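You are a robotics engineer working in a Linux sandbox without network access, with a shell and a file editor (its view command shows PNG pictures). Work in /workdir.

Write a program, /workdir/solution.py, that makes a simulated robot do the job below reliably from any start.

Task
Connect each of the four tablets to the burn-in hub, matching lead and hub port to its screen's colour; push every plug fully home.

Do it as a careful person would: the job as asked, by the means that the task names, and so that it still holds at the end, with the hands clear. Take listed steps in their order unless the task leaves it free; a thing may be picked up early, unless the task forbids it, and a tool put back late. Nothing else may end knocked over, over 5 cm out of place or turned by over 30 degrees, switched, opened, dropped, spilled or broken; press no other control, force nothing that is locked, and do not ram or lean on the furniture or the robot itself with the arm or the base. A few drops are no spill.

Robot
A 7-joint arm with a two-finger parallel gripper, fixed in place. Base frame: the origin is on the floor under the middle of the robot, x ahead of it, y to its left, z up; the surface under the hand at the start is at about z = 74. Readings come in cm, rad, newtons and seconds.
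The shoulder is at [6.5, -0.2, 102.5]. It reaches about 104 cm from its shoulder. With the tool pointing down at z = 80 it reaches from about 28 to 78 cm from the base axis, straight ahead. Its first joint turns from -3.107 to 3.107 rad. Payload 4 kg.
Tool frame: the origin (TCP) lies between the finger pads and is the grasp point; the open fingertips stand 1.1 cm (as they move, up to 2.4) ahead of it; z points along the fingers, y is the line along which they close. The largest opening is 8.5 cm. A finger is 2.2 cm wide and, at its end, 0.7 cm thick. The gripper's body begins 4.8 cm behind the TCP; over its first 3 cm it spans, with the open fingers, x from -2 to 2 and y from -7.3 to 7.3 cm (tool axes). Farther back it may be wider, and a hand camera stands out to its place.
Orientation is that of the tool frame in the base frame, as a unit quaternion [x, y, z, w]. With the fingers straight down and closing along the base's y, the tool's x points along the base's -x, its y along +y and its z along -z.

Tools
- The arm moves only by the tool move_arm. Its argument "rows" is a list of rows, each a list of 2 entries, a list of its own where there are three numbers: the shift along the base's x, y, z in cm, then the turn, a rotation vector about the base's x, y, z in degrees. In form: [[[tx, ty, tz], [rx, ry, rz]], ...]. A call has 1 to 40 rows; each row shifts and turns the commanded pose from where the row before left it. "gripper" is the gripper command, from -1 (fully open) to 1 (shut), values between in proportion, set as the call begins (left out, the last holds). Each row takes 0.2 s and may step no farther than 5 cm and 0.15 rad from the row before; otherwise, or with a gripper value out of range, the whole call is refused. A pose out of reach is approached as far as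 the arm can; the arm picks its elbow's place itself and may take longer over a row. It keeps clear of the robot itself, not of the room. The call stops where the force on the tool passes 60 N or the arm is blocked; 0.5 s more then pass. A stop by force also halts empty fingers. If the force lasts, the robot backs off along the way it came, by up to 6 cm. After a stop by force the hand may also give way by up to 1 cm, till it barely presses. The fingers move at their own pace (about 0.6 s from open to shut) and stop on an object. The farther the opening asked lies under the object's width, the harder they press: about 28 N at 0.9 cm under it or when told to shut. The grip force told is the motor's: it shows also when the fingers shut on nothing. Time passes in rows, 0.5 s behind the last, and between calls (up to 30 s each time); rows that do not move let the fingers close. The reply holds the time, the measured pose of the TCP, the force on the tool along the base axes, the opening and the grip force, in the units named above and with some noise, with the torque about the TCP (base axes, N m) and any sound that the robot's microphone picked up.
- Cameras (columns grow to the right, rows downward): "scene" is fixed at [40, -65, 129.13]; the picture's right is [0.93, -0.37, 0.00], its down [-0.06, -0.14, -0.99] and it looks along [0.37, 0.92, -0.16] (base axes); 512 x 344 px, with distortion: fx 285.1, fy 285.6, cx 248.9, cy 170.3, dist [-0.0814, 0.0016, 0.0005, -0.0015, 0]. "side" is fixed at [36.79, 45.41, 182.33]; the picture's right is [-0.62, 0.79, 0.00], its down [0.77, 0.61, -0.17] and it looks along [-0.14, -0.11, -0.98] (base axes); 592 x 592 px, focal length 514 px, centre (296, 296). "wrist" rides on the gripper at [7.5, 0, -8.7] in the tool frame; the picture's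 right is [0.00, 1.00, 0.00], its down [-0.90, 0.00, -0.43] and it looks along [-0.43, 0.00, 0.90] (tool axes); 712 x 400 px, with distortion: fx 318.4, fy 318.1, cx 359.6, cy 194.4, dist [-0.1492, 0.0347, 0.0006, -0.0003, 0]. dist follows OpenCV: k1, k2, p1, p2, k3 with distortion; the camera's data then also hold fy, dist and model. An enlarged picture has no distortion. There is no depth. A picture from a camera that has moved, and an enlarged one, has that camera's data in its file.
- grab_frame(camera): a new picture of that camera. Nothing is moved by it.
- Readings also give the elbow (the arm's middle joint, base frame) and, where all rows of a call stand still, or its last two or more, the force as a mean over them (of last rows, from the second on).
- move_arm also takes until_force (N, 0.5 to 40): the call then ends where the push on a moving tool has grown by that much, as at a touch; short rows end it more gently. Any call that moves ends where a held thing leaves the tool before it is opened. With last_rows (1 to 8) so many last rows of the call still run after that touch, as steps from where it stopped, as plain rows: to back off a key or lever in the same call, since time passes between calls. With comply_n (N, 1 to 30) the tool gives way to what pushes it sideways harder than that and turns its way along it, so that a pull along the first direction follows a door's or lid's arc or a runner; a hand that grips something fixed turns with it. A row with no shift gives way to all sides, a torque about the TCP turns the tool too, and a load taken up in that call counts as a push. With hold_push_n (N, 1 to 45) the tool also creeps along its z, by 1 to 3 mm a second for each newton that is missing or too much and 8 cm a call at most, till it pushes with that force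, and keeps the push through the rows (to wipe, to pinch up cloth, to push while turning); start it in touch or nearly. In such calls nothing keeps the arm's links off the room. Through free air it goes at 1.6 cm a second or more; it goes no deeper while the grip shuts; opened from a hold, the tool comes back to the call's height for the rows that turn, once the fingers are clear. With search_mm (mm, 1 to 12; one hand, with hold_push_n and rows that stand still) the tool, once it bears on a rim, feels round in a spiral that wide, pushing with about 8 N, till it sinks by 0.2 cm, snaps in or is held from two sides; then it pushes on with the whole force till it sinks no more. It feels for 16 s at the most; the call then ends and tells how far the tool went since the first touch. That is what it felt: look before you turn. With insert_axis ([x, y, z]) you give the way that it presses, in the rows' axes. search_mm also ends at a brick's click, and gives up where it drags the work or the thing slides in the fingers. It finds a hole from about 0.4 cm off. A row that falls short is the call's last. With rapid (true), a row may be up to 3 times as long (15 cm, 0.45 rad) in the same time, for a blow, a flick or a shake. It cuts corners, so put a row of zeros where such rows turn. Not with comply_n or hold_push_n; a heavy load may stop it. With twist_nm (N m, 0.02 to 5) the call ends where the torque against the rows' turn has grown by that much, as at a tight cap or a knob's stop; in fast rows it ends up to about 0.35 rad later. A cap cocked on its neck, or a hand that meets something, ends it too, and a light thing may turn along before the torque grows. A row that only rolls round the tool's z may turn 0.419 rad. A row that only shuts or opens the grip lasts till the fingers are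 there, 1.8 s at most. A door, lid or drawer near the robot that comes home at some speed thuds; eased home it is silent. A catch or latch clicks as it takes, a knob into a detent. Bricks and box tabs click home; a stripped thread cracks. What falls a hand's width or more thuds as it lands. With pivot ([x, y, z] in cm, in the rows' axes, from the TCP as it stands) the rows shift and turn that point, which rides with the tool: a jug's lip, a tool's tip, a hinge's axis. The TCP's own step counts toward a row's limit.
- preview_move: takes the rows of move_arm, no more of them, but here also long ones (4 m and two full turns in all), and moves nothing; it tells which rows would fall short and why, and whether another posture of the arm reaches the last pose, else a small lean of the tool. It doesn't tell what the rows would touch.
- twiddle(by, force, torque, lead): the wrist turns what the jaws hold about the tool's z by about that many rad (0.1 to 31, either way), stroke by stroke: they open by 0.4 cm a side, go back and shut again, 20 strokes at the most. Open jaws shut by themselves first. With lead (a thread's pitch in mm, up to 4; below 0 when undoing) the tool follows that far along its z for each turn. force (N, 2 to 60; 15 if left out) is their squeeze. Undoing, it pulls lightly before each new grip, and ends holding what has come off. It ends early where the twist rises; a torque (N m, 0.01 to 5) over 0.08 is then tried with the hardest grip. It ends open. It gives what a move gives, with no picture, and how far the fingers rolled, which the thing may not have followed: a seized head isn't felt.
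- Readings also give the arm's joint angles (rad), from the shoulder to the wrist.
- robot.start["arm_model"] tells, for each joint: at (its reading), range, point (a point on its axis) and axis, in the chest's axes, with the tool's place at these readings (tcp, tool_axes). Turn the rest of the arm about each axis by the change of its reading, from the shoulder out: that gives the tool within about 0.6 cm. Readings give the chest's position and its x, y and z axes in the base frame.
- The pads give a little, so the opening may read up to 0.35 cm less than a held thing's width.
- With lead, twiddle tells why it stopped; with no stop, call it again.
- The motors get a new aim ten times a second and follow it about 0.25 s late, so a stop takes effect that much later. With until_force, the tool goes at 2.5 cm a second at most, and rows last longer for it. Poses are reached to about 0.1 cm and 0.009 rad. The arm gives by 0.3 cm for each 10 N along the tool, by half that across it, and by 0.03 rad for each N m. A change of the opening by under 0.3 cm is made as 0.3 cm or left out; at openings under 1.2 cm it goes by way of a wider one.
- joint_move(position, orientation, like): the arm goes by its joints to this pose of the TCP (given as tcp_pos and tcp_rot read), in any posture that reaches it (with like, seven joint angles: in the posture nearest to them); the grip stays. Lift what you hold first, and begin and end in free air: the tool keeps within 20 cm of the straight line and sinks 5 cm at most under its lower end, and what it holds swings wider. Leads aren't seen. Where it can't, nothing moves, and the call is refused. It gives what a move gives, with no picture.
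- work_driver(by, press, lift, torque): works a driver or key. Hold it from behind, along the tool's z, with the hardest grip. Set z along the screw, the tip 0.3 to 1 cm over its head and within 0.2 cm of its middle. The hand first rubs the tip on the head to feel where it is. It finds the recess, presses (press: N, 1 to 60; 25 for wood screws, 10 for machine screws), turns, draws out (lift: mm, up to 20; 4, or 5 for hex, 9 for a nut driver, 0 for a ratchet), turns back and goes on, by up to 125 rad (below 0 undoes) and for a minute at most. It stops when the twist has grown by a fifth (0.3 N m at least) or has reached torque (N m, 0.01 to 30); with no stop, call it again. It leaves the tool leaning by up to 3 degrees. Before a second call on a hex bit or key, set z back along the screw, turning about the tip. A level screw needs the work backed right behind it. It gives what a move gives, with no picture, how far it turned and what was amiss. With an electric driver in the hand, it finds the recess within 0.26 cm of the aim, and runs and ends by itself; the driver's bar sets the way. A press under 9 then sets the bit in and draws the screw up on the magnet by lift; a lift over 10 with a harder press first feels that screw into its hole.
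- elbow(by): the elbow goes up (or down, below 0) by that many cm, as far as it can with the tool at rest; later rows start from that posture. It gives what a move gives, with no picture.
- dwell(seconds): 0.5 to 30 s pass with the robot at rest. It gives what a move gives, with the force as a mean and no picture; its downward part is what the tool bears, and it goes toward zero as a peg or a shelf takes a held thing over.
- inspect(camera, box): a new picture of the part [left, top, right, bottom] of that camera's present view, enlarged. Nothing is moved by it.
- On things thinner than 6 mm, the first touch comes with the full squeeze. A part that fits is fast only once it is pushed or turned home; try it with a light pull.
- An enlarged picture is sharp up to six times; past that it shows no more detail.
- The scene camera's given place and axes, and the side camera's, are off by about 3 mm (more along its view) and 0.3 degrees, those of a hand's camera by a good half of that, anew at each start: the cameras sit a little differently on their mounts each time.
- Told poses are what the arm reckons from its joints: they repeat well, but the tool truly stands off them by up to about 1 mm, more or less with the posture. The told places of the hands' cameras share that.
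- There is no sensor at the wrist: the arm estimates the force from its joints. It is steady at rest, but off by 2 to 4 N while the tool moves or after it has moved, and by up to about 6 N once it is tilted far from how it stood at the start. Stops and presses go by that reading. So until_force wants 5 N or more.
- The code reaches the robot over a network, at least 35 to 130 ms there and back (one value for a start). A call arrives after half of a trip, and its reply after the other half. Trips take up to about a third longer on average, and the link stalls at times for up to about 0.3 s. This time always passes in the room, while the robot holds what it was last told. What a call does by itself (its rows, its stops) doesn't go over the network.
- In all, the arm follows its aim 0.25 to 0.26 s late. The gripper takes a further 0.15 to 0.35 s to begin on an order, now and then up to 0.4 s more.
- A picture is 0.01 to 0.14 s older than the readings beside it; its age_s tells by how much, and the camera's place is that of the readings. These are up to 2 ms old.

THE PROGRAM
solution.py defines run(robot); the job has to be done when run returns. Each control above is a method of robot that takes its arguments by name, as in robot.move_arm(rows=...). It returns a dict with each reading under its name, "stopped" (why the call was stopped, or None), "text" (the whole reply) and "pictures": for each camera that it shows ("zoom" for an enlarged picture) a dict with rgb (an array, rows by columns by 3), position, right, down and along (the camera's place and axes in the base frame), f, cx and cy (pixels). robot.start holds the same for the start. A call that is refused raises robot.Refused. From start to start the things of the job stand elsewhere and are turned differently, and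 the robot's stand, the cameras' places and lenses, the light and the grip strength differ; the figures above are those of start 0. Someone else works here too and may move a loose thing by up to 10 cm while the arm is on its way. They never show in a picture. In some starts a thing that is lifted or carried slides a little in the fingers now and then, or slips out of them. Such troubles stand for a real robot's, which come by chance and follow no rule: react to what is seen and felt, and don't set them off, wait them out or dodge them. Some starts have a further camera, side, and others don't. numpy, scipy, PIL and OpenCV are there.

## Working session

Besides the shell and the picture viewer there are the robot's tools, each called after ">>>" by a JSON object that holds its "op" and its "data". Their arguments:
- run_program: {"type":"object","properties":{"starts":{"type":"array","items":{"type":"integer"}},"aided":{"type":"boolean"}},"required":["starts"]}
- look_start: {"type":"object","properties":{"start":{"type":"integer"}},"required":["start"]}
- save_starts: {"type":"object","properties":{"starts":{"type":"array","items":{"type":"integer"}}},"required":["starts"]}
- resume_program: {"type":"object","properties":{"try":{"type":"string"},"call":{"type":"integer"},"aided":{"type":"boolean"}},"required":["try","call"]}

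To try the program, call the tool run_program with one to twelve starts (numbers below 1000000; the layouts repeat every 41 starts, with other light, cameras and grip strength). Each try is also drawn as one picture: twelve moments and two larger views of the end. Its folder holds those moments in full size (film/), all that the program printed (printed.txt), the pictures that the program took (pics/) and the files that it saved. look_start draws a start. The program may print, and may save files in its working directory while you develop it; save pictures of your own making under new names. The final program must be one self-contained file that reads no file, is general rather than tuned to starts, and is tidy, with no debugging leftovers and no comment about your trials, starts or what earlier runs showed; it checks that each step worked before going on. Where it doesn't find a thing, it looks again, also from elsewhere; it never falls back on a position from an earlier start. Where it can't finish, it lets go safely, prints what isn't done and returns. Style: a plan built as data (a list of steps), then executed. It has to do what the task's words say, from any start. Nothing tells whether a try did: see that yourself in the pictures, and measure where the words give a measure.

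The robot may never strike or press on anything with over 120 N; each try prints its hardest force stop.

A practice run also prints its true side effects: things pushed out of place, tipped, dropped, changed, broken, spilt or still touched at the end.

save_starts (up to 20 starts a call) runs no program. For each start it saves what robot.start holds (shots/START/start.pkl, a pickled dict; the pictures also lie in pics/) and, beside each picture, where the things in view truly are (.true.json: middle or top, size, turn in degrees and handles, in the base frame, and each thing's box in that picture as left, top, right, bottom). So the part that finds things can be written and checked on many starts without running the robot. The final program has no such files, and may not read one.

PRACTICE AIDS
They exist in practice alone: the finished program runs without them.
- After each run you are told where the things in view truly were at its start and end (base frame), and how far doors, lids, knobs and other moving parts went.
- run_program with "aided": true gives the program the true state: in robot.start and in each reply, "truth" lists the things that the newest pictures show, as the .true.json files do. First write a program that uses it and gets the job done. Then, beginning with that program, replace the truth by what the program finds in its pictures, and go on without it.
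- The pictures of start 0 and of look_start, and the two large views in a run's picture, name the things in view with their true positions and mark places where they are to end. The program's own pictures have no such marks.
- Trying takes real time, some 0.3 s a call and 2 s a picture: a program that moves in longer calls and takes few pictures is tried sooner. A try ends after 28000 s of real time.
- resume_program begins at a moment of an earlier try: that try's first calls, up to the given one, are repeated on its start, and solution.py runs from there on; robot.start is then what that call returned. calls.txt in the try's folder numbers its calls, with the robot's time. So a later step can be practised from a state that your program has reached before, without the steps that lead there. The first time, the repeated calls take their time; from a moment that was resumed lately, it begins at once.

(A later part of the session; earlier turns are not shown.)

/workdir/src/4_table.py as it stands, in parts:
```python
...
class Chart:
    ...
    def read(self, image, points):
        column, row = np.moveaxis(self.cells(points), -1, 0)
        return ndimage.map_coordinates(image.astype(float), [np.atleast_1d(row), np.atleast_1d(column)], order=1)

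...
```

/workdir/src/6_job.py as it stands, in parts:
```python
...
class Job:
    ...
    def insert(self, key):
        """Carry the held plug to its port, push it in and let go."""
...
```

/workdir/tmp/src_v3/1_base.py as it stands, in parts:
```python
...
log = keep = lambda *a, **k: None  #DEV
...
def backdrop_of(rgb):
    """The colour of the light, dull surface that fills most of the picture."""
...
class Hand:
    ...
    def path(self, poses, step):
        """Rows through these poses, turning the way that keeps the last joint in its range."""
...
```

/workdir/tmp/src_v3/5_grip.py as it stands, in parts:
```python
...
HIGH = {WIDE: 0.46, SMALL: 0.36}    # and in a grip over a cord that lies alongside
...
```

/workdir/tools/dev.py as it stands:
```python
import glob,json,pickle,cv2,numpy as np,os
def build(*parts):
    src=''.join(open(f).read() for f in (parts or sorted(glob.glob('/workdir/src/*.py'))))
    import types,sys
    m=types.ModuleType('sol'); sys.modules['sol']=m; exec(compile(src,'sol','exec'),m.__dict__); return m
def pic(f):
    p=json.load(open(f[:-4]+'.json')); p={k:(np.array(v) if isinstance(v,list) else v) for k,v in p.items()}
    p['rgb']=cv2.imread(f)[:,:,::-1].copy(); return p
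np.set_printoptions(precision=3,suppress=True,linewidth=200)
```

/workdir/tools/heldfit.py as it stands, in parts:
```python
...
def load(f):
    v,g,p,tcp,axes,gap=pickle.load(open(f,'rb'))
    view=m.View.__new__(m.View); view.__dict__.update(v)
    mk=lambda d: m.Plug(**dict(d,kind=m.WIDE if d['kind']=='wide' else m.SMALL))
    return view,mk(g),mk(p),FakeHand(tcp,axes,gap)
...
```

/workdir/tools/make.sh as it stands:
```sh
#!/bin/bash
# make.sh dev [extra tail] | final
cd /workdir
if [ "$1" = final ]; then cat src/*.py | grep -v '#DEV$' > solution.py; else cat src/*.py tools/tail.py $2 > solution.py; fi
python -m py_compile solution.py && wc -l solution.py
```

```bash
cd /workdir && grep -E "match|EXP|HIGH|DRAW|LAY|TIP|BURIED|TROUBLE|==.*(connect|locate)|CHECK|plug \[" runs/018_start25/log.txt | cut -c1-190; grep "port " runs/018_start25/log.txt | awk '{print $NF}' | tr '\n' ' '
```

```text
[  0     0] == locate 0
[ 31   376] == connect the wide yellow plug 0
[ 39   378]   match yellow [('wide', False, 2.48, 0.44), ('wide', True, 2.91, 0.7), ('small', False, 4.0, 1.0), ('small', True, 3.93, 0.84)]
[ 40   378]   match yellow [('wide', False, 2.71, 0.78), ('wide', True, 1.61, 0.55), ('small', False, 1.9, 0.27), ('small', True, 1.24, 0.39)]
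[ 42   384]   match yellow [('wide', False, 2.68, 0.79), ('wide', True, 1.61, 0.32), ('small', False, 1.88, 0.27), ('small', True, 1.24, 0.32)]
[ 42   384] plug [41.577 30.168 74.429] out 15.8 left -1.1 head 37 edge False pitch -0.0 direct True covered True None
[ 44   388] DRAW 15 from [-13.479  -2.191   2.034] by [-5.345 -2.719  0.25 ]
[ 59   406]   match yellow [('wide', False, 2.42, 0.46), ('wide', True, 2.85, 0.69), ('small', False, 3.96, 1.0), ('small', True, 3.91, 0.83)]
[ 60   406]   match yellow [('wide', False, 3.17, 0.65), ('wide', True, 2.6, 0.44), ('small', False, 2.99, 0.63), ('small', True, 2.22, 0.36)]
[ 62   412]   match yellow [('wide', False, 3.27, 0.59), ('wide', True, 2.66, 0.51), ('small', False, 3.04, 0.55), ('small', True, 2.24, 0.39)]
[ 62   412] plug [41.615 24.203 74.376] out 20.0 left -5.3 head 41 edge False pitch -0.0 direct True covered True None
[ 64   415] DRAW 9 from [-8.512 -0.917  2.088] by [ -8.741 -18.033   0.25 ]
[ 81   442]   match yellow [('wide', False, 4.07, 0.88), ('wide', True, 2.93, 0.42), ('small', False, 3.38, 0.22), ('small', True, 2.43, 0.18)]
[ 82   442]   match yellow [('wide', True, 2.67, 0.74), ('small', False, 3.61, 0.98), ('small', True, 3.46, 0.89)]
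[ 83   442]   match yellow []
[ 85   449]   match yellow [('wide', False, 4.15, 0.99), ('wide', True, 2.79, 0.4), ('small', False, 3.19, 0.48), ('small', True, 2.16, 0.47)]
[ 85   449] plug [54.321 13.087 74.38 ] out 19.0 left -22.1 head 70 edge False pitch -0.0 direct True covered False None
[ 85   449] HIGH 2.8019316253140145
[ 89   458] LAY 12.4 -19.8 True 0
[101   471]   match yellow [('wide', False, 5.1, 1.0), ('wide', True, 4.58, 1.0), ('small', False, 4.1, 0.59), ('small', True, 3.58, 0.49)]
[102   471]   match yellow [('wide', True, 2.62, 0.61), ('small', False, 3.69, 0.97), ('small', True, 3.61, 0.89)]
[104   477]   match yellow [('wide', False, 4.49, 1.0), ('wide', True, 3.05, 0.3), ('small', False, 3.45, 0.48), ('small', True, 2.43, 0.01)]
[104   477] plug [57.668 19.941 74.396] out 11.7 left -19.7 head 7 edge False pitch -0.0 direct True covered False 2.8
[132   510] CHECK yellow wide [ 0.004 -0.016  0.026] 0.27 1.0
[132   510] == connect the wide red plug 0
[140   513]   match red [('wide', False, 4.72, 1.0), ('wide', True, 3.61, 0.54)]
[141   513]   match red [('wide', False, 2.34, 0.41), ('wide', True, 2.83, 0.59)]
[143   519]   match red [('wide', False, 4.36, 1.0), ('wide', True, 3.06, 0.38)]
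[143   519] BURIED it lies under the yellow lead
[143   519] == connect the small yellow plug 0
[151   522]   match yellow [('small', False, 3.93, 1.0), ('small', True, 3.9, 0.84)]
[153   528]   match yellow [('small', False, 3.21, 0.9), ('small', True, 2.32, 0.46)]
[153   528] plug [72.746 17.535 74.135] out 2.8 left -32.1 head -8 edge False pitch -0.0 direct True covered False 2.4
[180   556] CHECK yellow small [ 0.006 -0.01  -0.015] 0.07 1.0
[180   556] == connect the wide red plug 0
[188   559]   match red [('wide', False, 4.66, 0.94), ('wide', True, 3.6, 0.54)]
[189   559]   match red [('wide', False, 2.33, 0.44), ('wide', True, 2.82, 0.59)]
[191   565]   match red [('wide', False, 4.4, 1.0), ('wide', True, 3.06, 0.35)]
[191   565] plug [50.9   17.164 74.541] out 18.5 left -16.8 head -85 edge False pitch -0.0 direct True covered False None
[191   565] HIGH 2.784599435860936
[195   574] LAY 7.6 6.1 True 0
[207   594]   match red [('wide', False, 4.54, 0.99), ('wide', True, 3.26, 0.54)]
[208   594]   match red [('wide', False, 2.31, 0.33), ('wide', True, 2.95, 0.74)]
[210   599]   match red [('wide', False, 4.62, 1.0), ('wide', True, 3.07, 0.38)]
[210   599] plug [42.622 41.144 74.751] out 7.3 left 5.9 head 21 edge False pitch -0.0 direct True covered False 2.8
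[237   626] CHECK red wide [ 0.002 -0.008 -0.02 ] 0.09 1.0
[237   626] == connect the small blue plug 0
[245   629]   match blue [('small', False, 3.36, 1.0), ('small', True, 2.92, 0.84)]
[247   634]   match blue [('small', False, 3.18, 1.0), ('small', True, 2.29, 0.46)]
[247   634] plug [63.223 23.776 74.371] out 5.1 left -20.9 head -40 edge False pitch -0.0 direct True covered False 2.5
[273   662] CHECK blue small [ 0.011 -0.01   0.039] 0.04 1.0
[276   664] CHECK red wide [ 0.001 -0.013 -0.011] 0.12 1.0
[279   667] CHECK red small [0. 0. 0.] 0.0 0.0
[279   667] TROUBLE the plug is not in its port
[281   671] == connect the small red plug 1
[289   674]   match red [('small', False, 3.89, 0.77), ('small', True, 3.71, 0.57)]
[291   679]   match red [('small', False, 3.15, 1.0), ('small', True, 2.25, 0.46)]
[291   679] plug [28.644 61.223 74.393] out 2.9 left 30.0 head 15 edge False pitch -0.0 direct True covered False 2.4
[318   708] CHECK red small [-0.     0.022  0.027] 0.34 1.0
[321   710] CHECK red wide [ 0.013 -0.003 -0.013] 0.1 1.0
[324   714] CHECK red small [0.005 0.021 0.025] 0.4 1.0
[327   717] CHECK green wide [ 0.008 -0.006  0.019] -0.09 0.99
[330   720] CHECK green small [0.009 0.018 0.032] -0.77 1.0
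[333   722] CHECK blue wide [ 0.005 -0.001  0.008] -0.25 1.0
[336   725] CHECK blue small [ 0.006 -0.008  0.027] -0.04 1.0
[339   727] CHECK yellow wide [ 0.003 -0.014  0.02 ] 0.05 1.0
[342   730] CHECK yellow small [-0.001 -0.006 -0.013] 0.05 1.0
0.054 0.056 0.054 0.021 0.019 0.031 0.029 0.028 0.039 0.022 0.023 0.031 0.029 0.024 0.039 0.031 0.038 0.031 0.023 0.039 0.032 0.039 0.028 0.039 0.028 0.039 0.032 0.039 
```

>>> {"op": "save_starts", "data": {"starts": [100,101,102,103,104,105,106,107,108,109,110,111,112,113,114,115,116,117,118,119]}}

```text
shots/100: start.pkl, pics/000_scene.true.json, pics/000_wrist.true.json, pics/000_side.true.json
shots/101: start.pkl, pics/000_scene.true.json, pics/000_wrist.true.json, pics/000_side.true.json
shots/102: start.pkl, pics/000_scene.true.json, pics/000_wrist.true.json, pics/000_side.true.json
shots/103: start.pkl, pics/000_scene.true.json, pics/000_wrist.true.json, pics/000_side.true.json
shots/104: start.pkl, pics/000_scene.true.json, pics/000_wrist.true.json, pics/000_side.true.json
shots/105: start.pkl, pics/000_scene.true.json, pics/000_wrist.true.json, pics/000_side.true.json
shots/106: start.pkl, pics/000_scene.true.json, pics/000_wrist.true.json, pics/000_side.true.json
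shots/107: start.pkl, pics/000_scene.true.json, pics/000_wrist.true.json, pics/000_side.true.json
shots/108: start.pkl, pics/000_scene.true.json, pics/000_wrist.true.json, pics/000_side.true.json
shots/109: start.pkl, pics/000_scene.true.json, pics/000_wrist.true.json, pics/000_side.true.json
shots/110: start.pkl, pics/000_scene.true.json, pics/000_wrist.true.json, pics/000_side.true.json
shots/111: start.pkl, pics/000_scene.true.json, pics/000_wrist.true.json, pics/000_side.true.json
shots/112: start.pkl, pics/000_scene.true.json, pics/000_wrist.true.json, pics/000_side.true.json
shots/113: start.pkl, pics/000_scene.true.json, pics/000_wrist.true.json, pics/000_side.true.json
shots/114: start.pkl, pics/000_scene.true.json, pics/000_wrist.true.json, pics/000_side.true.json
shots/115: start.pkl, pics/000_scene.true.json, pics/000_wrist.true.json, pics/000_side.true.json
shots/116: start.pkl, pics/000_scene.true.json, pics/000_wrist.true.json, pics/000_side.true.json
shots/117: start.pkl, pics/000_scene.true.json, pics/000_wrist.true.json, pics/000_side.true.json
shots/118: start.pkl, pics/000_scene.true.json, pics/000_wrist.true.json, pics/000_side.true.json
shots/119: start.pkl, pics/000_scene.true.json, pics/000_wrist.true.json, pics/000_side.true.json
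```

>>> {"op": "save_starts", "data": {"starts": [120,121,122,123,124,125,126,127,128,129,130,131,132,133,134,135,136,137,138,139]}}

```text
shots/120: start.pkl, pics/000_scene.true.json, pics/000_wrist.true.json, pics/000_side.true.json
shots/121: start.pkl, pics/000_scene.true.json, pics/000_wrist.true.json, pics/000_side.true.json
shots/122: start.pkl, pics/000_scene.true.json, pics/000_wrist.true.json, pics/000_side.true.json
shots/123: start.pkl, pics/000_scene.true.json, pics/000_wrist.true.json, pics/000_side.true.json
shots/124: start.pkl, pics/000_scene.true.json, pics/000_wrist.true.json, pics/000_side.true.json
shots/125: start.pkl, pics/000_scene.true.json, pics/000_wrist.true.json, pics/000_side.true.json
shots/126: start.pkl, pics/000_scene.true.json, pics/000_wrist.true.json, pics/000_side.true.json
shots/127: start.pkl, pics/000_scene.true.json, pics/000_wrist.true.json, pics/000_side.true.json
shots/128: start.pkl, pics/000_scene.true.json, pics/000_wrist.true.json, pics/000_side.true.json
shots/129: start.pkl, pics/000_scene.true.json, pics/000_wrist.true.json, pics/000_side.true.json
shots/130: start.pkl, pics/000_scene.true.json, pics/000_wrist.true.json, pics/000_side.true.json
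shots/131: start.pkl, pics/000_scene.true.json, pics/000_wrist.true.json, pics/000_side.true.json
shots/132: start.pkl, pics/000_scene.true.json, pics/000_wrist.true.json, pics/000_side.true.json
shots/133: start.pkl, pics/000_scene.true.json, pics/000_wrist.true.json, pics/000_side.true.json
shots/134: start.pkl, pics/000_scene.true.json, pics/000_wrist.true.json, pics/000_side.true.json
shots/135: start.pkl, pics/000_scene.true.json, pics/000_wrist.true.json, pics/000_side.true.json
shots/136: start.pkl, pics/000_scene.true.json, pics/000_wrist.true.json, pics/000_side.true.json
shots/137: start.pkl, pics/000_scene.true.json, pics/000_wrist.true.json, pics/000_side.true.json
shots/138: start.pkl, pics/000_scene.true.json, pics/000_wrist.true.json, pics/000_side.true.json
shots/139: start.pkl, pics/000_scene.true.json, pics/000_wrist.true.json, pics/000_side.true.json
```

>>> {"op": "save_starts", "data": {"starts": [140,141,142,143,144,145,146,147,148,149,150,151,152,153,154,155,156,157,158,159]}}

```text
shots/140: start.pkl, pics/000_scene.true.json, pics/000_wrist.true.json, pics/000_side.true.json
shots/141: start.pkl, pics/000_scene.true.json, pics/000_wrist.true.json, pics/000_side.true.json
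shots/142: start.pkl, pics/000_scene.true.json, pics/000_wrist.true.json, pics/000_side.true.json
shots/143: start.pkl, pics/000_scene.true.json, pics/000_wrist.true.json, pics/000_side.true.json
shots/144: start.pkl, pics/000_scene.true.json, pics/000_wrist.true.json, pics/000_side.true.json
shots/145: start.pkl, pics/000_scene.true.json, pics/000_wrist.true.json, pics/000_side.true.json
shots/146: start.pkl, pics/000_scene.true.json, pics/000_wrist.true.json, pics/000_side.true.json
shots/147: start.pkl, pics/000_scene.true.json, pics/000_wrist.true.json, pics/000_side.true.json
shots/148: start.pkl, pics/000_scene.true.json, pics/000_wrist.true.json, pics/000_side.true.json
shots/149: start.pkl, pics/000_scene.true.json, pics/000_wrist.true.json, pics/000_side.true.json
shots/150: start.pkl, pics/000_scene.true.json, pics/000_wrist.true.json, pics/000_side.true.json
shots/151: start.pkl, pics/000_scene.true.json, pics/000_wrist.true.json, pics/000_side.true.json
shots/152: start.pkl, pics/000_scene.true.json, pics/000_wrist.true.json, pics/000_side.true.json
shots/153: start.pkl, pics/000_scene.true.json, pics/000_wrist.true.json, pics/000_side.true.json
shots/154: start.pkl, pics/000_scene.true.json, pics/000_wrist.true.json, pics/000_side.true.json
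shots/155: start.pkl, pics/000_scene.true.json, pics/000_wrist.true.json, pics/000_side.true.json
shots/156: start.pkl, pics/000_scene.true.json, pics/000_wrist.true.json, pics/000_side.true.json
shots/157: start.pkl, pics/000_scene.true.json, pics/000_wrist.true.json, pics/000_side.true.json
shots/158: start.pkl, pics/000_scene.true.json, pics/000_wrist.true.json, pics/000_side.true.json
shots/159: start.pkl, pics/000_scene.true.json, pics/000_wrist.true.json, pics/000_side.true.json
```

>>> {"op": "save_starts", "data": {"starts": [160,161,162,163,164,165,166,167,168,169,170,171,172,173,174,175,176,177,178,179]}}

```text
shots/160: start.pkl, pics/000_scene.true.json, pics/000_wrist.true.json, pics/000_side.true.json
shots/161: start.pkl, pics/000_scene.true.json, pics/000_wrist.true.json, pics/000_side.true.json
shots/162: start.pkl, pics/000_scene.true.json, pics/000_wrist.true.json, pics/000_side.true.json
shots/163: start.pkl, pics/000_scene.true.json, pics/000_wrist.true.json, pics/000_side.true.json
shots/164: start.pkl, pics/000_scene.true.json, pics/000_wrist.true.json, pics/000_side.true.json
shots/165: start.pkl, pics/000_scene.true.json, pics/000_wrist.true.json, pics/000_side.true.json
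shots/166: start.pkl, pics/000_scene.true.json, pics/000_wrist.true.json, pics/000_side.true.json
shots/167: start.pkl, pics/000_scene.true.json, pics/000_wrist.true.json, pics/000_side.true.json
shots/168: start.pkl, pics/000_scene.true.json, pics/000_wrist.true.json, pics/000_side.true.json
shots/169: start.pkl, pics/000_scene.true.json, pics/000_wrist.true.json, pics/000_side.true.json
shots/170: start.pkl, pics/000_scene.true.json, pics/000_wrist.true.json, pics/000_side.true.json
shots/171: start.pkl, pics/000_scene.true.json, pics/000_wrist.true.json, pics/000_side.true.json
shots/172: start.pkl, pics/000_scene.true.json, pics/000_wrist.true.json, pics/000_side.true.json
shots/173: start.pkl, pics/000_scene.true.json, pics/000_wrist.true.json, pics/000_side.true.json
shots/174: start.pkl, pics/000_scene.true.json, pics/000_wrist.true.json, pics/000_side.true.json
shots/175: start.pkl, pics/000_scene.true.json, pics/000_wrist.true.json, pics/000_side.true.json
shots/176: start.pkl, pics/000_scene.true.json, pics/000_wrist.true.json, pics/000_side.true.json
shots/177: start.pkl, pics/000_scene.true.json, pics/000_wrist.true.json, pics/000_side.true.json
shots/178: start.pkl, pics/000_scene.true.json, pics/000_wrist.true.json, pics/000_side.true.json
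shots/179: start.pkl, pics/000_scene.true.json, pics/000_wrist.true.json, pics/000_side.true.json
```

>>> {"op": "save_starts", "data": {"starts": [180,181,182,183,184,185,186,187,188,189,190,191,192,193,194,195,196,197,198,199]}}

```text
shots/180: start.pkl, pics/000_scene.true.json, pics/000_wrist.true.json, pics/000_side.true.json
shots/181: start.pkl, pics/000_scene.true.json, pics/000_wrist.true.json, pics/000_side.true.json
shots/182: start.pkl, pics/000_scene.true.json, pics/000_wrist.true.json, pics/000_side.true.json
shots/183: start.pkl, pics/000_scene.true.json, pics/000_wrist.true.json, pics/000_side.true.json
shots/184: start.pkl, pics/000_scene.true.json, pics/000_wrist.true.json, pics/000_side.true.json
shots/185: start.pkl, pics/000_scene.true.json, pics/000_wrist.true.json, pics/000_side.true.json
shots/186: start.pkl, pics/000_scene.true.json, pics/000_wrist.true.json, pics/000_side.true.json
shots/187: start.pkl, pics/000_scene.true.json, pics/000_wrist.true.json, pics/000_side.true.json
shots/188: start.pkl, pics/000_scene.true.json, pics/000_wrist.true.json, pics/000_side.true.json
shots/189: start.pkl, pics/000_scene.true.json, pics/000_wrist.true.json, pics/000_side.true.json
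shots/190: start.pkl, pics/000_scene.true.json, pics/000_wrist.true.json, pics/000_side.true.json
shots/191: start.pkl, pics/000_scene.true.json, pics/000_wrist.true.json, pics/000_side.true.json
shots/192: start.pkl, pics/000_scene.true.json, pics/000_wrist.true.json, pics/000_side.true.json
shots/193: start.pkl, pics/000_scene.true.json, pics/000_wrist.true.json, pics/000_side.true.json
shots/194: start.pkl, pics/000_scene.true.json, pics/000_wrist.true.json, pics/000_side.true.json
shots/195: start.pkl, pics/000_scene.true.json, pics/000_wrist.true.json, pics/000_side.true.json
shots/196: start.pkl, pics/000_scene.true.json, pics/000_wrist.true.json, pics/000_side.true.json
shots/197: start.pkl, pics/000_scene.true.json, pics/000_wrist.true.json, pics/000_side.true.json
shots/198: start.pkl, pics/000_scene.true.json, pics/000_wrist.true.json, pics/000_side.true.json
shots/199: start.pkl, pics/000_scene.true.json, pics/000_wrist.true.json, pics/000_side.true.json
```

```bash
cd /workdir && cat > tools/light.py <<'EOF'
import sys; sys.path.insert(0,'/workdir/tools')
from dev import *
m=build()
R=[]
for f in glob.glob('/workdir/shots/*/start.pkl'):
    s=int(f.split('/')[-2]); d=pickle.load(open(f,'rb')); p=d['pictures']['wrist']; rgb=p['rgb']
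    b=m.backdrop_of(rgb[:220])
    g=rgb.astype(np.float32).mean(-1)
    hp=g-cv2.GaussianBlur(g,(0,0),1.5)
    noise=np.median(np.abs(hp[:220]))*1.48
    gx=np.hypot(cv2.Sobel(g,5,1,0),cv2.Sobel(g,5,0,1)); g2=cv2.GaussianBlur(g,(0,0),2); gy=np.hypot(cv2.Sobel(g2,5,1,0),cv2.Sobel(g2,5,0,1))
    top=gy[220:]>np.percentile(gy[220:],98.5)
    sharp=np.percentile((gx[220:]/(gy[220:]+1))[top],80)
    R.append((s,b.mean(),np.log(b[0]/b[2]),np.log(b[1]**2/b[0]/b[2]),noise/b.mean()*100,sharp,p['f'],p['dist'][0],p['cy'],(rgb.min(-1)>250).mean()))
R=np.array(R)
for i,n in enumerate(['bright','warm','green','noise%','sharp','f','k1','cy','clip'],1):
    o=np.argsort(R[:,i]); old=R[R[:,0]<41][:,i]
    print(n,'old range %.2f %.2f'%(old.min(),old.max()),'low',[(int(R[j,0]),round(float(R[j,i]),2)) for j in o[:4]],'high',[(int(R[j,0]),round(float(R[j,i]),2)) for j in o[::-1][:4]])
EOF
python tools/light.py
```

```text
bright old range 134.33 215.00 low [(49, 123.67), (194, 124.0), (197, 126.0), (102, 126.67)] high [(28, 215.0), (111, 209.33), (109, 205.33), (1, 202.33)]
warm old range 0.03 0.34 low [(32, 0.03), (101, 0.07), (177, 0.08), (11, 0.08)] high [(158, 0.38), (141, 0.35), (152, 0.34), (4, 0.34)]
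green old range -0.03 0.14 low [(32, -0.03), (158, -0.01), (130, 0.02), (15, 0.03)] high [(197, 0.15), (24, 0.14), (22, 0.14), (36, 0.14)]
noise% old range 0.47 1.51 low [(164, 0.42), (104, 0.44), (175, 0.46), (148, 0.47)] high [(141, 1.62), (165, 1.59), (19, 1.51), (169, 1.48)]
sharp old range 1.93 2.99 low [(102, 1.86), (21, 1.93), (197, 1.93), (33, 1.94)] high [(37, 2.99), (131, 2.98), (15, 2.93), (30, 2.91)]
f old range 318.40 318.40 low [(3, 318.4), (194, 318.4), (158, 318.4), (138, 318.4)] high [(153, 318.4), (140, 318.4), (34, 318.4), (191, 318.4)]
k1 old range -0.15 -0.15 low [(3, -0.15), (194, -0.15), (158, -0.15), (138, -0.15)] high [(153, -0.15), (140, -0.15), (34, -0.15), (191, -0.15)]
cy old range 194.40 194.40 low [(3, 194.4), (194, 194.4), (158, 194.4), (138, 194.4)] high [(153, 194.4), (140, 194.4), (34, 194.4), (191, 194.4)]
clip old range 0.00 0.01 low [(3, 0.0), (194, 0.0), (158, 0.0), (138, 0.0)] high [(28, 0.01), (1, 0.0), (115, 0.0), (111, 0.0)]
```

```bash
cd /workdir && tools/make.sh dev
```

```text
1515 solution.py
```

>>> {"op": "run_program", "data": {"starts": [49,194,197,102,158,141,165,111,34,36,37,39]}}

```text
start 49: the program ran to its end; ended at 614 s after 524 calls; force stops 0; side effects: none; picture: runs/024_start49/film.png
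truly, at the start (base frame, cm): red lead middle [32.9, 16.8, 74.3]; wide red plug middle [49.1, 15.3, 74.4], turned -55.0 degrees; small red plug middle [40.2, 28.1, 74.4], turned -55.0 degrees; green lead middle [27.9, 39.5, 74.1]; wide green plug middle [43.4, 37.0, 74.4], turned -69.0 degrees; small green plug middle [37.9, 51.6, 74.4], turned -69.0 degrees; blue lead middle [27.5, -11.6, 74.1]; wide blue plug middle [36.9, 1.0, 74.4], turned -67.0 degrees; small blue plug middle [43.1, -13.3, 74.4], turned -67.0 degrees; yellow lead middle [29.8, 20.0, 74.2]; wide yellow plug middle [45.5, 21.0, 74.4], turned -116.0 degrees; small yellow plug middle [38.6, 7.0, 74.4], turned -116.0 degrees; burn-in hub middle [62.5, 13.0, 77.1], turned -90.0 degrees; blue screen tablet middle [68.3, -4.5, 77.1], turned -90.0 degrees; green screen tablet middle [68.3, 30.5, 77.1], turned -90.0 degrees
truly, at the end (base frame, cm): red lead middle [41.9, 7.0, 74.7]; wide red plug middle [55.7, 18.4, 77.1], turned -90.0 degrees; small red plug middle [38.9, 16.8, 74.4], turned 2.0 degrees; green lead middle [42.4, 20.7, 75.3]; wide green plug middle [55.7, 11.2, 77.1], turned -90.0 degrees; small green plug middle [55.7, 30.5, 77.1], turned -90.0 degrees; blue lead middle [42.8, 2.2, 75.6]; wide blue plug middle [55.7, 14.8, 77.1], turned -90.0 degrees; small blue plug middle [55.7, -4.5, 77.1], turned -90.0 degrees; yellow lead middle [39.7, -5.2, 74.9]; wide yellow plug middle [41.8, 17.3, 74.4], turned -35.0 degrees; small yellow plug middle [55.7, -20.5, 77.1], turned -91.0 degrees; burn-in hub middle [62.6, 13.0, 77.1], turned -90.0 degrees
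A try to connect the small red plug failed: there is no clear stretch of its cord to draw it by.
A try to connect the small red plug failed: there is no clear stretch of its cord to draw it by.
A try to connect the wide yellow plug failed: there is no clear stretch of its cord to draw it by.
A try to connect the wide yellow plug failed: there is no clear stretch of its cord to draw it by.
A try to connect the wide yellow plug failed: there is no clear stretch of its cord to draw it by.
A try to connect the wide yellow plug failed: there is no clear stretch of its cord to draw it by.
A try to connect the small red plug failed: there is no clear stretch of its cord to draw it by.
A try to connect the small red plug failed: there is no clear stretch of its cord to draw it by.
A try to connect the wide yellow plug failed: there is no clear stretch of its cord to draw it by.
A try to connect the wide yellow plug failed: there is no clear stretch of its cord to draw it by.
A try to connect the small red plug failed: there is no clear stretch of its cord to draw it by.
A try to connect the small red plug failed: there is no clear stretch of its cord to draw it by.
A try to check the wide yellow plug failed: the plug is not in its port.
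A try to check the small red plug failed: the plug is not in its port.
Not done; these plugs are not home: small red, wide yellow.

start 194: the program ran to its end; ended at 520 s after 431 calls; force stops 0; side effects: none; picture: runs/024_start194/film.png
truly, at the start (base frame, cm): red lead middle [30.0, 40.7, 74.3]; wide red plug middle [43.0, 49.6, 74.4], turned -26.0 degrees; small red plug middle [29.0, 56.4, 74.4], turned -26.0 degrees; green lead middle [10.5, 56.7, 74.2]; wide green plug middle [26.1, 58.7, 74.4], turned -53.0 degrees; small green plug middle [16.7, 71.2, 74.4], turned -53.0 degrees; blue lead middle [39.9, 15.3, 73.5]; wide blue plug middle [49.9, 27.3, 74.4], turned -70.0 degrees; small blue plug middle [55.3, 12.7, 74.4], turned -69.0 degrees; yellow lead middle [30.5, 31.7, 74.2]; wide yellow plug middle [35.6, 46.6, 74.4], turned -48.0 degrees; small yellow plug middle [45.9, 34.9, 74.4], turned -48.0 degrees; burn-in hub middle [56.2, 53.4, 77.1], turned -45.0 degrees
truly, at the end (base frame, cm): red lead middle [29.7, 53.0, 75.2]; wide red plug middle [47.6, 52.4, 77.1], turned -46.0 degrees; small red plug middle [27.7, 72.3, 77.1], turned -44.0 degrees; green lead middle [34.8, 47.6, 75.5]; wide green plug middle [52.7, 47.3, 77.1], turned -45.0 degrees; small green plug middle [39.0, 61.0, 77.1], turned -45.0 degrees; blue lead middle [47.1, 34.1, 75.3]; wide blue plug middle [50.1, 49.8, 77.1], turned -45.0 degrees; small blue plug middle [63.8, 36.2, 77.1], turned -45.0 degrees; yellow lead middle [56.2, 26.3, 75.2]; wide yellow plug middle [55.2, 44.7, 77.1], turned -45.0 degrees; small yellow plug middle [75.1, 24.9, 77.1], turned -45.0 degrees; burn-in hub middle [56.2, 53.4, 77.1], turned -45.0 degrees
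All eight plugs are home.

start 197: the program ran to its end; ended at 634 s after 566 calls; force stops 0; side effects: none; picture: runs/024_start197/film.png
truly, at the start (base frame, cm): red lead middle [36.6, 5.5, 74.2]; wide red plug middle [50.8, -1.2, 74.4], turned -83.0 degrees; small red plug middle [49.6, 14.4, 74.4], turned -83.0 degrees; green lead middle [25.0, 18.4, 73.8]; wide green plug middle [37.2, 8.6, 74.5], turned -97.0 degrees; small green plug middle [39.7, 23.9, 74.4], turned -99.0 degrees; blue lead middle [29.8, -26.6, 74.2]; wide blue plug middle [41.6, -16.2, 74.4], turned -79.0 degrees; small blue plug middle [44.7, -31.5, 74.4], turned -79.0 degrees; yellow lead middle [35.5, -7.9, 74.3]; wide yellow plug middle [46.3, 3.2, 74.4], turned -77.0 degrees; small yellow plug middle [51.0, -11.7, 74.4], turned -75.0 degrees; burn-in hub middle [62.5, -2.0, 77.1], turned -90.0 degrees; green screen tablet middle [68.3, 15.5, 77.1], turned -90.0 degrees; blue screen tablet middle [68.3, -19.5, 77.1], turned -90.0 degrees
truly, at the end (base frame, cm): red lead middle [43.4, 16.9, 75.2]; wide red plug middle [55.7, 3.4, 77.1], turned -90.0 degrees; small red plug middle [55.7, 31.5, 77.1], turned -90.0 degrees; green lead middle [42.4, 6.6, 75.2]; wide green plug middle [55.7, -3.8, 77.1], turned -90.0 degrees; small green plug middle [55.7, 15.5, 77.1], turned -90.0 degrees; blue lead middle [43.5, -14.0, 75.3]; wide blue plug middle [55.7, -0.2, 77.1], turned -90.0 degrees; small blue plug middle [55.7, -19.5, 77.1], turned -89.0 degrees; yellow lead middle [43.8, -19.6, 75.3]; wide yellow plug middle [55.7, -7.4, 77.1], turned -90.0 degrees; small yellow plug middle [55.7, -35.5, 77.1], turned -91.0 degrees; burn-in hub middle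 [62.5, -2.0, 77.1], turned -90.0 degrees
A try to connect the wide yellow plug failed: the plug was not found.
A try to connect the wide yellow plug failed: the plug was not found.
All eight plugs are home.

start 102: the program ran to its end; ended at 445 s after 385 calls; force stops 0; side effects: none; picture: runs/024_start102/film.png
truly, at the start (base frame, cm): red lead middle [11.8, 40.6, 74.3]; wide red plug middle [27.1, 40.2, 74.4], turned -65.0 degrees; small red plug middle [20.3, 54.3, 74.4], turned -62.0 degrees; green lead middle [-2.7, 43.8, 73.6]; wide green plug middle [12.7, 47.1, 74.4], turned -44.0 degrees; small green plug middle [2.1, 58.7, 74.4], turned -47.0 degrees; blue lead middle [45.4, 9.7, 74.2]; wide blue plug middle [47.7, 25.3, 74.4], turned -38.0 degrees; small blue plug middle [60.0, 15.6, 74.4], turned -38.0 degrees; yellow lead middle [22.1, 34.4, 74.3]; wide yellow plug middle [29.5, 48.3, 74.4], turned -58.0 degrees; small yellow plug middle [37.8, 35.1, 74.4], turned -58.0 degrees; burn-in hub middle [42.1, 53.4, 77.1], turned -45.0 degrees
truly, at the end (base frame, cm): red lead middle [15.0, 53.4, 75.2]; wide red plug middle [33.4, 52.4, 77.1], turned -45.0 degrees; small red plug middle [13.6, 72.3, 77.1], turned -44.0 degrees; green lead middle [22.5, 44.4, 75.3]; wide green plug middle [38.5, 47.3, 77.1], turned -45.0 degrees; small green plug middle [24.9, 60.9, 77.1], turned -45.0 degrees; blue lead middle [36.3, 32.0, 75.5]; wide blue plug middle [36.0, 49.9, 77.1], turned -45.0 degrees; small blue plug middle [49.6, 36.2, 77.1], turned -45.0 degrees; yellow lead middle [41.5, 27.1, 75.2]; wide yellow plug middle [41.1, 44.8, 77.1], turned -45.0 degrees; small yellow plug middle [60.9, 24.9, 77.1],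 turned -46.0 degrees; burn-in hub middle [42.1, 53.4, 77.1], turned -45.0 degrees
All eight plugs are home.

start 158: the program ran to its end; ended at 525 s after 437 calls; force stops 0; side effects: none; picture: runs/024_start158/film.png
truly, at the start (base frame, cm): red lead middle [12.2, 48.0, 74.3]; wide red plug middle [28.2, 46.3, 74.5], turned -68.0 degrees; small red plug middle [21.4, 60.2, 74.4], turned -66.0 degrees; green lead middle [1.3, 56.7, 74.3]; wide green plug middle [11.9, 67.4, 74.4], turned -10.0 degrees; small green plug middle [-3.0, 72.6, 74.4], turned -13.0 degrees; blue lead middle [40.6, 17.8, 74.2]; wide blue plug middle [45.0, 33.0, 74.4], turned -46.0 degrees; small blue plug middle [55.8, 21.8, 74.4], turned -46.0 degrees; yellow lead middle [28.7, 39.3, 74.2]; wide yellow plug middle [31.8, 54.6, 74.4], turned -45.0 degrees; small yellow plug middle [43.6, 44.6, 74.4], turned -41.0 degrees
truly, at the end (base frame, cm): red lead middle [15.1, 60.4, 75.2]; wide red plug middle [33.4, 59.5, 77.1], turned -45.0 degrees; small red plug middle [13.5, 79.4, 77.1], turned -45.0 degrees; green lead middle [21.6, 52.5, 75.4]; wide green plug middle [38.5, 54.4, 77.1], turned -45.0 degrees; small green plug middle [24.9, 68.0, 77.1], turned -45.0 degrees; blue lead middle [37.0, 38.5, 75.3]; wide blue plug middle [35.9, 56.9, 77.1], turned -44.0 degrees; small blue plug middle [49.6, 43.3, 77.1], turned -44.0 degrees; yellow lead middle [41.4, 34.6, 75.2]; wide yellow plug middle [41.0, 51.9, 77.1], turned -45.0 degrees; small yellow plug middle [61.0, 32.0, 77.1], turned -45.0 degrees; burn-in hub middle [42.1, 60.5, 77.1], turned -45.0 degrees
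All eight plugs are home.

start 141: the program ran to its end; ended at 435 s after 365 calls; force stops 0; side effects: none; picture: runs/024_start141/film.png
truly, at the start (base frame, cm): red lead middle [29.7, 33.9, 74.2]; wide red plug middle [45.7, 38.6, 74.4], turned -38.0 degrees; small red plug middle [33.3, 48.1, 74.4], turned -38.0 degrees; green lead middle [10.4, 48.3, 74.2]; wide green plug middle [26.0, 50.2, 74.4], turned -53.0 degrees; small green plug middle [16.6, 62.7, 74.4], turned -53.0 degrees; blue lead middle [60.0, 7.5, 74.2]; wide blue plug middle [63.8, 22.8, 74.4], turned -44.0 degrees; small blue plug middle [75.0, 11.9, 74.4], turned -44.0 degrees; yellow lead middle [44.8, 15.5, 74.2]; wide yellow plug middle [39.8, 30.4, 74.4], turned -11.0 degrees; small yellow plug middle [55.1, 27.4, 74.4], turned -11.0 degrees; burn-in hub middle [56.2, 46.3, 77.1], turned -45.0 degrees
truly, at the end (base frame, cm): red lead middle [29.4, 46.3, 75.2]; wide red plug middle [47.6, 45.3, 77.1], turned -45.0 degrees; small red plug middle [27.7, 65.2, 77.1], turned -44.0 degrees; green lead middle [34.8, 40.6, 75.5]; wide green plug middle [52.7, 40.2, 77.1], turned -45.0 degrees; small green plug middle [39.0, 53.9, 77.1], turned -45.0 degrees; blue lead middle [50.9, 24.7, 75.3]; wide blue plug middle [50.1, 42.8, 77.1], turned -45.0 degrees; small blue plug middle [63.8, 29.2, 77.1], turned -45.0 degrees; yellow lead middle [55.8, 19.9, 75.2]; wide yellow plug middle [55.2, 37.7, 77.1], turned -45.0 degrees; small yellow plug middle [75.1, 17.9, 77.1], turned -46.0 degrees; burn-in hub middle [56.2, 46.4, 77.1], turned -45.0 degrees
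All eight plugs are home.

start 165: the program ran to its end; ended at 472 s after 414 calls; force stops 0; side effects: none; picture: runs/024_start165/film.png
truly, at the start (base frame, cm): red lead middle [39.5, 27.8, 74.2]; wide red plug middle [55.0, 30.4, 74.4], turned -51.0 degrees; small red plug middle [45.1, 42.5, 74.4], turned -51.0 degrees; green lead middle [25.7, 46.3, 74.2]; wide green plug middle [41.3, 48.3, 74.4], turned -53.0 degrees; small green plug middle [31.9, 60.7, 74.4], turned -53.0 degrees; blue lead middle [63.2, 3.7, 74.2]; wide blue plug middle [64.3, 19.4, 74.4], turned -34.0 degrees; small blue plug middle [77.2, 10.7, 74.4], turned -34.0 degrees; yellow lead middle [42.8, 21.2, 74.3]; wide yellow plug middle [46.3, 36.4, 74.4], turned -41.0 degrees; small yellow plug middle [58.0, 26.0, 74.4], turned -41.0 degrees
truly, at the end (base frame, cm): red lead middle [34.1, 49.1, 75.3]; wide red plug middle [51.1, 48.9, 77.1], turned -45.0 degrees; small red plug middle [31.2, 68.7, 77.1], turned -44.0 degrees; green lead middle [37.9, 44.6, 75.2]; wide green plug middle [56.2, 43.8, 77.1], turned -45.0 degrees; small green plug middle [42.6, 57.4, 77.1], turned -45.0 degrees; blue lead middle [54.0, 28.4, 75.5]; wide blue plug middle [53.7, 46.3, 77.1], turned -44.0 degrees; small blue plug middle [67.3, 32.7, 77.1], turned -45.0 degrees; yellow lead middle [59.3, 23.5, 75.2]; wide yellow plug middle [58.7, 41.2, 77.1], turned -45.0 degrees; small yellow plug middle [78.6, 21.4, 77.1], turned -45.0 degrees; burn-in hub middle [59.8, 49.9, 77.1], turned -45.0 degrees
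All eight plugs are home.

start 111: the program ran to its end; ended at 527 s after 420 calls; force stops 0; side effects: none; picture: runs/024_start111/film.png
truly, at the start (base frame, cm): red lead middle [29.0, 6.6, 74.2]; wide red plug middle [42.5, -1.5, 74.4], turned -91.0 degrees; small red plug middle [42.8, 14.1, 74.4], turned -91.0 degrees; green lead middle [32.0, 34.4, 74.2]; wide green plug middle [41.5, 21.8, 74.4], turned -114.0 degrees; small green plug middle [47.7, 36.1, 74.4], turned -113.0 degrees; blue lead middle [25.7, -14.2, 73.9]; wide blue plug middle [39.5, -6.6, 74.4], turned -91.0 degrees; small blue plug middle [39.2, -22.2, 74.4], turned -91.0 degrees; yellow lead middle [33.7, 15.4, 74.3]; wide yellow plug middle [49.5, 16.3, 74.4], turned -117.0 degrees; small yellow plug middle [42.4, 2.3, 74.4], turned -117.0 degrees; yellow screen tablet middle [68.3, -25.5, 77.1], turned -90.0 degrees; blue screen tablet middle [68.3, -9.5, 77.1], turned -90.0 degrees; burn-in hub middle [62.5, 8.0, 77.1], turned -90.0 degrees
truly, at the end (base frame, cm): red lead middle [44.4, 24.6, 75.2]; wide red plug middle [55.7, 13.4, 77.1], turned -90.0 degrees; small red plug middle [55.7, 41.5, 77.1], turned -89.0 degrees; green lead middle [43.3, 18.2, 75.3]; wide green plug middle [55.7, 6.2, 77.1], turned -91.0 degrees; small green plug middle [55.7, 25.5, 77.1], turned -90.0 degrees; blue lead middle [42.3, 0.5, 75.4]; wide blue plug middle [55.7, 9.8, 77.1], turned -90.0 degrees; small blue plug middle [55.7, -9.5, 77.1], turned -90.0 degrees; yellow lead middle [43.4, -11.0, 75.2]; wide yellow plug middle [55.7, 2.6, 77.1], turned -90.0 degrees; small yellow plug middle [55.7, -25.5, 77.1], turned -90.0 degrees; burn-in hub middle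 [62.6, 8.0, 77.1], turned -90.0 degrees
All eight plugs are home.

start 34: the program ran to its end; ended at 536 s after 472 calls; force stops 0; side effects: none; picture: runs/024_start34/film.png
truly, at the start (base frame, cm): red lead middle [19.2, 39.4, 74.3]; wide red plug middle [34.8, 38.7, 74.4], turned -64.0 degrees; small red plug middle [27.9, 52.6, 74.4], turned -64.0 degrees; green lead middle [7.4, 46.9, 74.2]; wide green plug middle [22.9, 44.1, 74.4], turned -66.0 degrees; small green plug middle [17.7, 58.9, 74.4], turned -71.0 degrees; blue lead middle [39.2, 16.2, 74.2]; wide blue plug middle [43.8, 31.3, 74.4], turned -41.0 degrees; small blue plug middle [54.4, 20.0, 74.4], turned -46.0 degrees; yellow lead middle [43.4, 20.8, 74.2]; wide yellow plug middle [40.1, 35.7, 74.4], turned -26.0 degrees; small yellow plug middle [55.9, 31.5, 74.4], turned -22.0 degrees
truly, at the end (base frame, cm): red lead middle [23.2, 52.6, 75.3]; wide red plug middle [40.5, 52.4, 77.1], turned -45.0 degrees; small red plug middle [20.6, 72.3, 77.1], turned -44.0 degrees; green lead middle [27.2, 48.5, 75.3]; wide green plug middle [45.6, 47.3, 77.1], turned -45.0 degrees; small green plug middle [31.9, 61.0, 77.1], turned -45.0 degrees; blue lead middle [40.0, 34.1, 75.2]; wide blue plug middle [43.0, 49.8, 77.1], turned -45.0 degrees; small blue plug middle [56.7, 36.2, 77.1], turned -45.0 degrees; yellow lead middle [49.1, 26.5, 75.2]; wide yellow plug middle [48.1, 44.8, 77.1], turned -45.0 degrees; small yellow plug middle [68.0, 24.9, 77.1], turned -45.0 degrees; burn-in hub middle [49.2, 53.4, 77.1], turned -45.0 degrees
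All eight plugs are home.

start 36: the program ran to its end; ended at 507 s after 420 calls; force stops 0; side effects: none; picture: runs/024_start36/film.png
truly, at the start (base frame, cm): red lead middle [19.7, 38.1, 74.2]; wide red plug middle [35.4, 37.5, 74.4], turned -63.0 degrees; small red plug middle [28.2, 51.3, 74.4], turned -63.0 degrees; green lead middle [-5.2, 57.7, 74.1]; wide green plug middle [10.2, 54.2, 74.4], turned -73.0 degrees; small green plug middle [5.6, 69.1, 74.4], turned -73.0 degrees; blue lead middle [37.5, 22.6, 74.2]; wide blue plug middle [42.3, 37.6, 74.4], turned -47.0 degrees; small blue plug middle [52.9, 26.1, 74.4], turned -47.0 degrees; yellow lead middle [39.4, 27.9, 74.4]; wide yellow plug middle [40.1, 44.7, 74.4], turned -39.0 degrees; small yellow plug middle [52.1, 34.8, 74.4], turned -39.0 degrees
truly, at the end (base frame, cm): red lead middle [18.5, 57.0, 75.2]; wide red plug middle [36.9, 56.0, 77.1], turned -45.0 degrees; small red plug middle [17.1, 75.8, 77.1], turned -45.0 degrees; green lead middle [25.9, 48.1, 75.3]; wide green plug middle [42.0, 50.9, 77.1], turned -45.0 degrees; small green plug middle [28.4, 64.5, 77.1], turned -45.0 degrees; blue lead middle [40.4, 35.0, 75.3]; wide blue plug middle [39.5, 53.4, 77.1], turned -44.0 degrees; small blue plug middle [53.2, 39.8, 77.1], turned -45.0 degrees; yellow lead middle [45.0, 30.7, 75.4]; wide yellow plug middle [44.6, 48.3, 77.1], turned -45.0 degrees; small yellow plug middle [64.5, 28.5, 77.1], turned -46.0 degrees; burn-in hub middle [45.6, 57.0, 77.1], turned -45.0 degrees
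All eight plugs are home.

start 37: the program ran to its end; ended at 439 s after 393 calls; force stops 0; side effects: none; picture: runs/024_start37/film.png
truly, at the start (base frame, cm): red lead middle [35.0, 12.6, 74.4]; wide red plug middle [50.6, 10.2, 74.4], turned -66.0 degrees; small red plug middle [44.2, 24.4, 74.4], turned -66.0 degrees; green lead middle [24.0, 31.9, 73.5]; wide green plug middle [33.1, 19.3, 74.5], turned -114.0 degrees; small green plug middle [39.6, 33.3, 74.4], turned -114.0 degrees; blue lead middle [30.3, -26.3, 74.2]; wide blue plug middle [39.8, -13.7, 74.4], turned -67.0 degrees; small blue plug middle [46.0, -28.0, 74.4], turned -67.0 degrees; yellow lead middle [34.0, 13.2, 74.2]; wide yellow plug middle [49.0, 18.0, 74.4], turned -102.0 degrees; small yellow plug middle [45.7, 2.7, 74.4], turned -102.0 degrees; green screen tablet middle [68.3, 25.5, 77.1], turned -90.0 degrees; red screen tablet middle [68.3, 41.5, 77.1], turned -90.0 degrees; burn-in hub middle [62.5, 8.0, 77.1], turned -90.0 degrees
truly, at the end (base frame, cm): red lead middle [48.2, 21.6, 75.8]; wide red plug middle [55.7, 13.4, 77.1], turned -90.0 degrees; small red plug middle [55.7, 41.5, 77.1], turned -89.0 degrees; green lead middle [42.4, 15.3, 75.2]; wide green plug middle [55.7, 6.2, 77.1], turned -90.0 degrees; small green plug middle [55.7, 25.5, 77.1], turned -90.0 degrees; blue lead middle [42.3, 0.1, 75.3]; wide blue plug middle [55.7, 9.8, 77.1], turned -90.0 degrees; small blue plug middle [55.7, -9.5, 77.1], turned -90.0 degrees; yellow lead middle [46.0, -7.0, 75.2]; wide yellow plug middle [55.7, 2.6, 77.1], turned -91.0 degrees; small yellow plug middle [55.7, -25.5, 77.1], turned -91.0 degrees; burn-in hub middle [62.5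, 8.0, 77.1], turned -90.0 degrees
All eight plugs are home.

start 39: the program ran to its end; ended at 478 s after 405 calls; force stops 0; side effects: none; picture: runs/024_start39/film.png
truly, at the start (base frame, cm): red lead middle [25.5, 28.8, 74.3]; wide red plug middle [40.8, 25.0, 74.5], turned -72.0 degrees; small red plug middle [36.5, 40.2, 74.4], turned -73.0 degrees; green lead middle [1.8, 47.5, 74.2]; wide green plug middle [17.1, 51.0, 74.4], turned -47.0 degrees; small green plug middle [6.6, 62.5, 74.4], turned -47.0 degrees; blue lead middle [56.0, -2.7, 74.2]; wide blue plug middle [53.8, 12.8, 74.4], turned -22.0 degrees; small blue plug middle [68.3, 7.1, 74.4], turned -22.0 degrees; yellow lead middle [39.7, 14.7, 74.2]; wide yellow plug middle [39.5, 30.5, 74.4], turned -29.0 degrees; small yellow plug middle [53.2, 22.9, 74.4], turned -29.0 degrees
truly, at the end (base frame, cm): red lead middle [22.6, 45.9, 75.2]; wide red plug middle [40.5, 45.3, 77.1], turned -45.0 degrees; small red plug middle [20.6, 65.2, 77.1], turned -44.0 degrees; green lead middle [27.8, 40.5, 75.4]; wide green plug middle [45.6, 40.2, 77.1], turned -45.0 degrees; small green plug middle [31.9, 53.9, 77.1], turned -45.0 degrees; blue lead middle [40.5, 26.5, 75.3]; wide blue plug middle [43.0, 42.8, 77.1], turned -45.0 degrees; small blue plug middle [56.7, 29.2, 77.1], turned -45.0 degrees; yellow lead middle [49.2, 19.4, 75.2]; wide yellow plug middle [48.1, 37.7, 77.1], turned -45.0 degrees; small yellow plug middle [68.1, 17.8, 77.1], turned -45.0 degrees; burn-in hub middle [49.2, 46.4, 77.1], turned -45.0 degrees
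All eight plugs are home.
```

```bash
cd /workdir && cat > tools/summ.py <<'EOF'
import sys,glob,re,numpy as np
for d in sorted(glob.glob(f'/workdir/runs/{sys.argv[1]}_start*')):
    L=open(d+'/log.txt').read().splitlines()
    ev=[]
    for l in L:
        m=re.match(r'\[ *(\d+) +\d+\] +(HIGH|DRAW|LAY|TIP|BURIED|TROUBLE.{0,50}|heard : (?!snap).*|joint_move)',l)
        if m: ev.append(f"{m.group(1)}:{m.group(2)}")
    ch=[re.search(r'\[([^\]]*)\] (\S+) (\S+)$',l).groups() for l in L if 'CHECK' in l]
    dep=np.array([float(c[0].split()[0]) for c in ch[-8:]]); ang=np.array([float(c[1]) for c in ch[-8:]])
    po=[l.split()[-2:] for l in L if '  port ' in l]; po=np.array(po,float)
    hq=[float(l.split()[-1]) for l in L if '  held ' in l]
    print(d.split('/')[-1],'snaps',sum('heard : snap' in l for l in L),'checks',len(ch),'depth %.2f %.2f'%(dep.min(),dep.max()),'ang %.1f'%abs(ang).max(),'q %.2f'%min(float(c[2]) for c in ch[-8:]),'port share %.2f doubt %.3f'%(po[:,0].min(),po[:,1].max()),'held n',len(hq),'q %.2f'%min(hq),' '.join(ev))
EOF
python tools/summ.py 019
```

```text
(no output)
```

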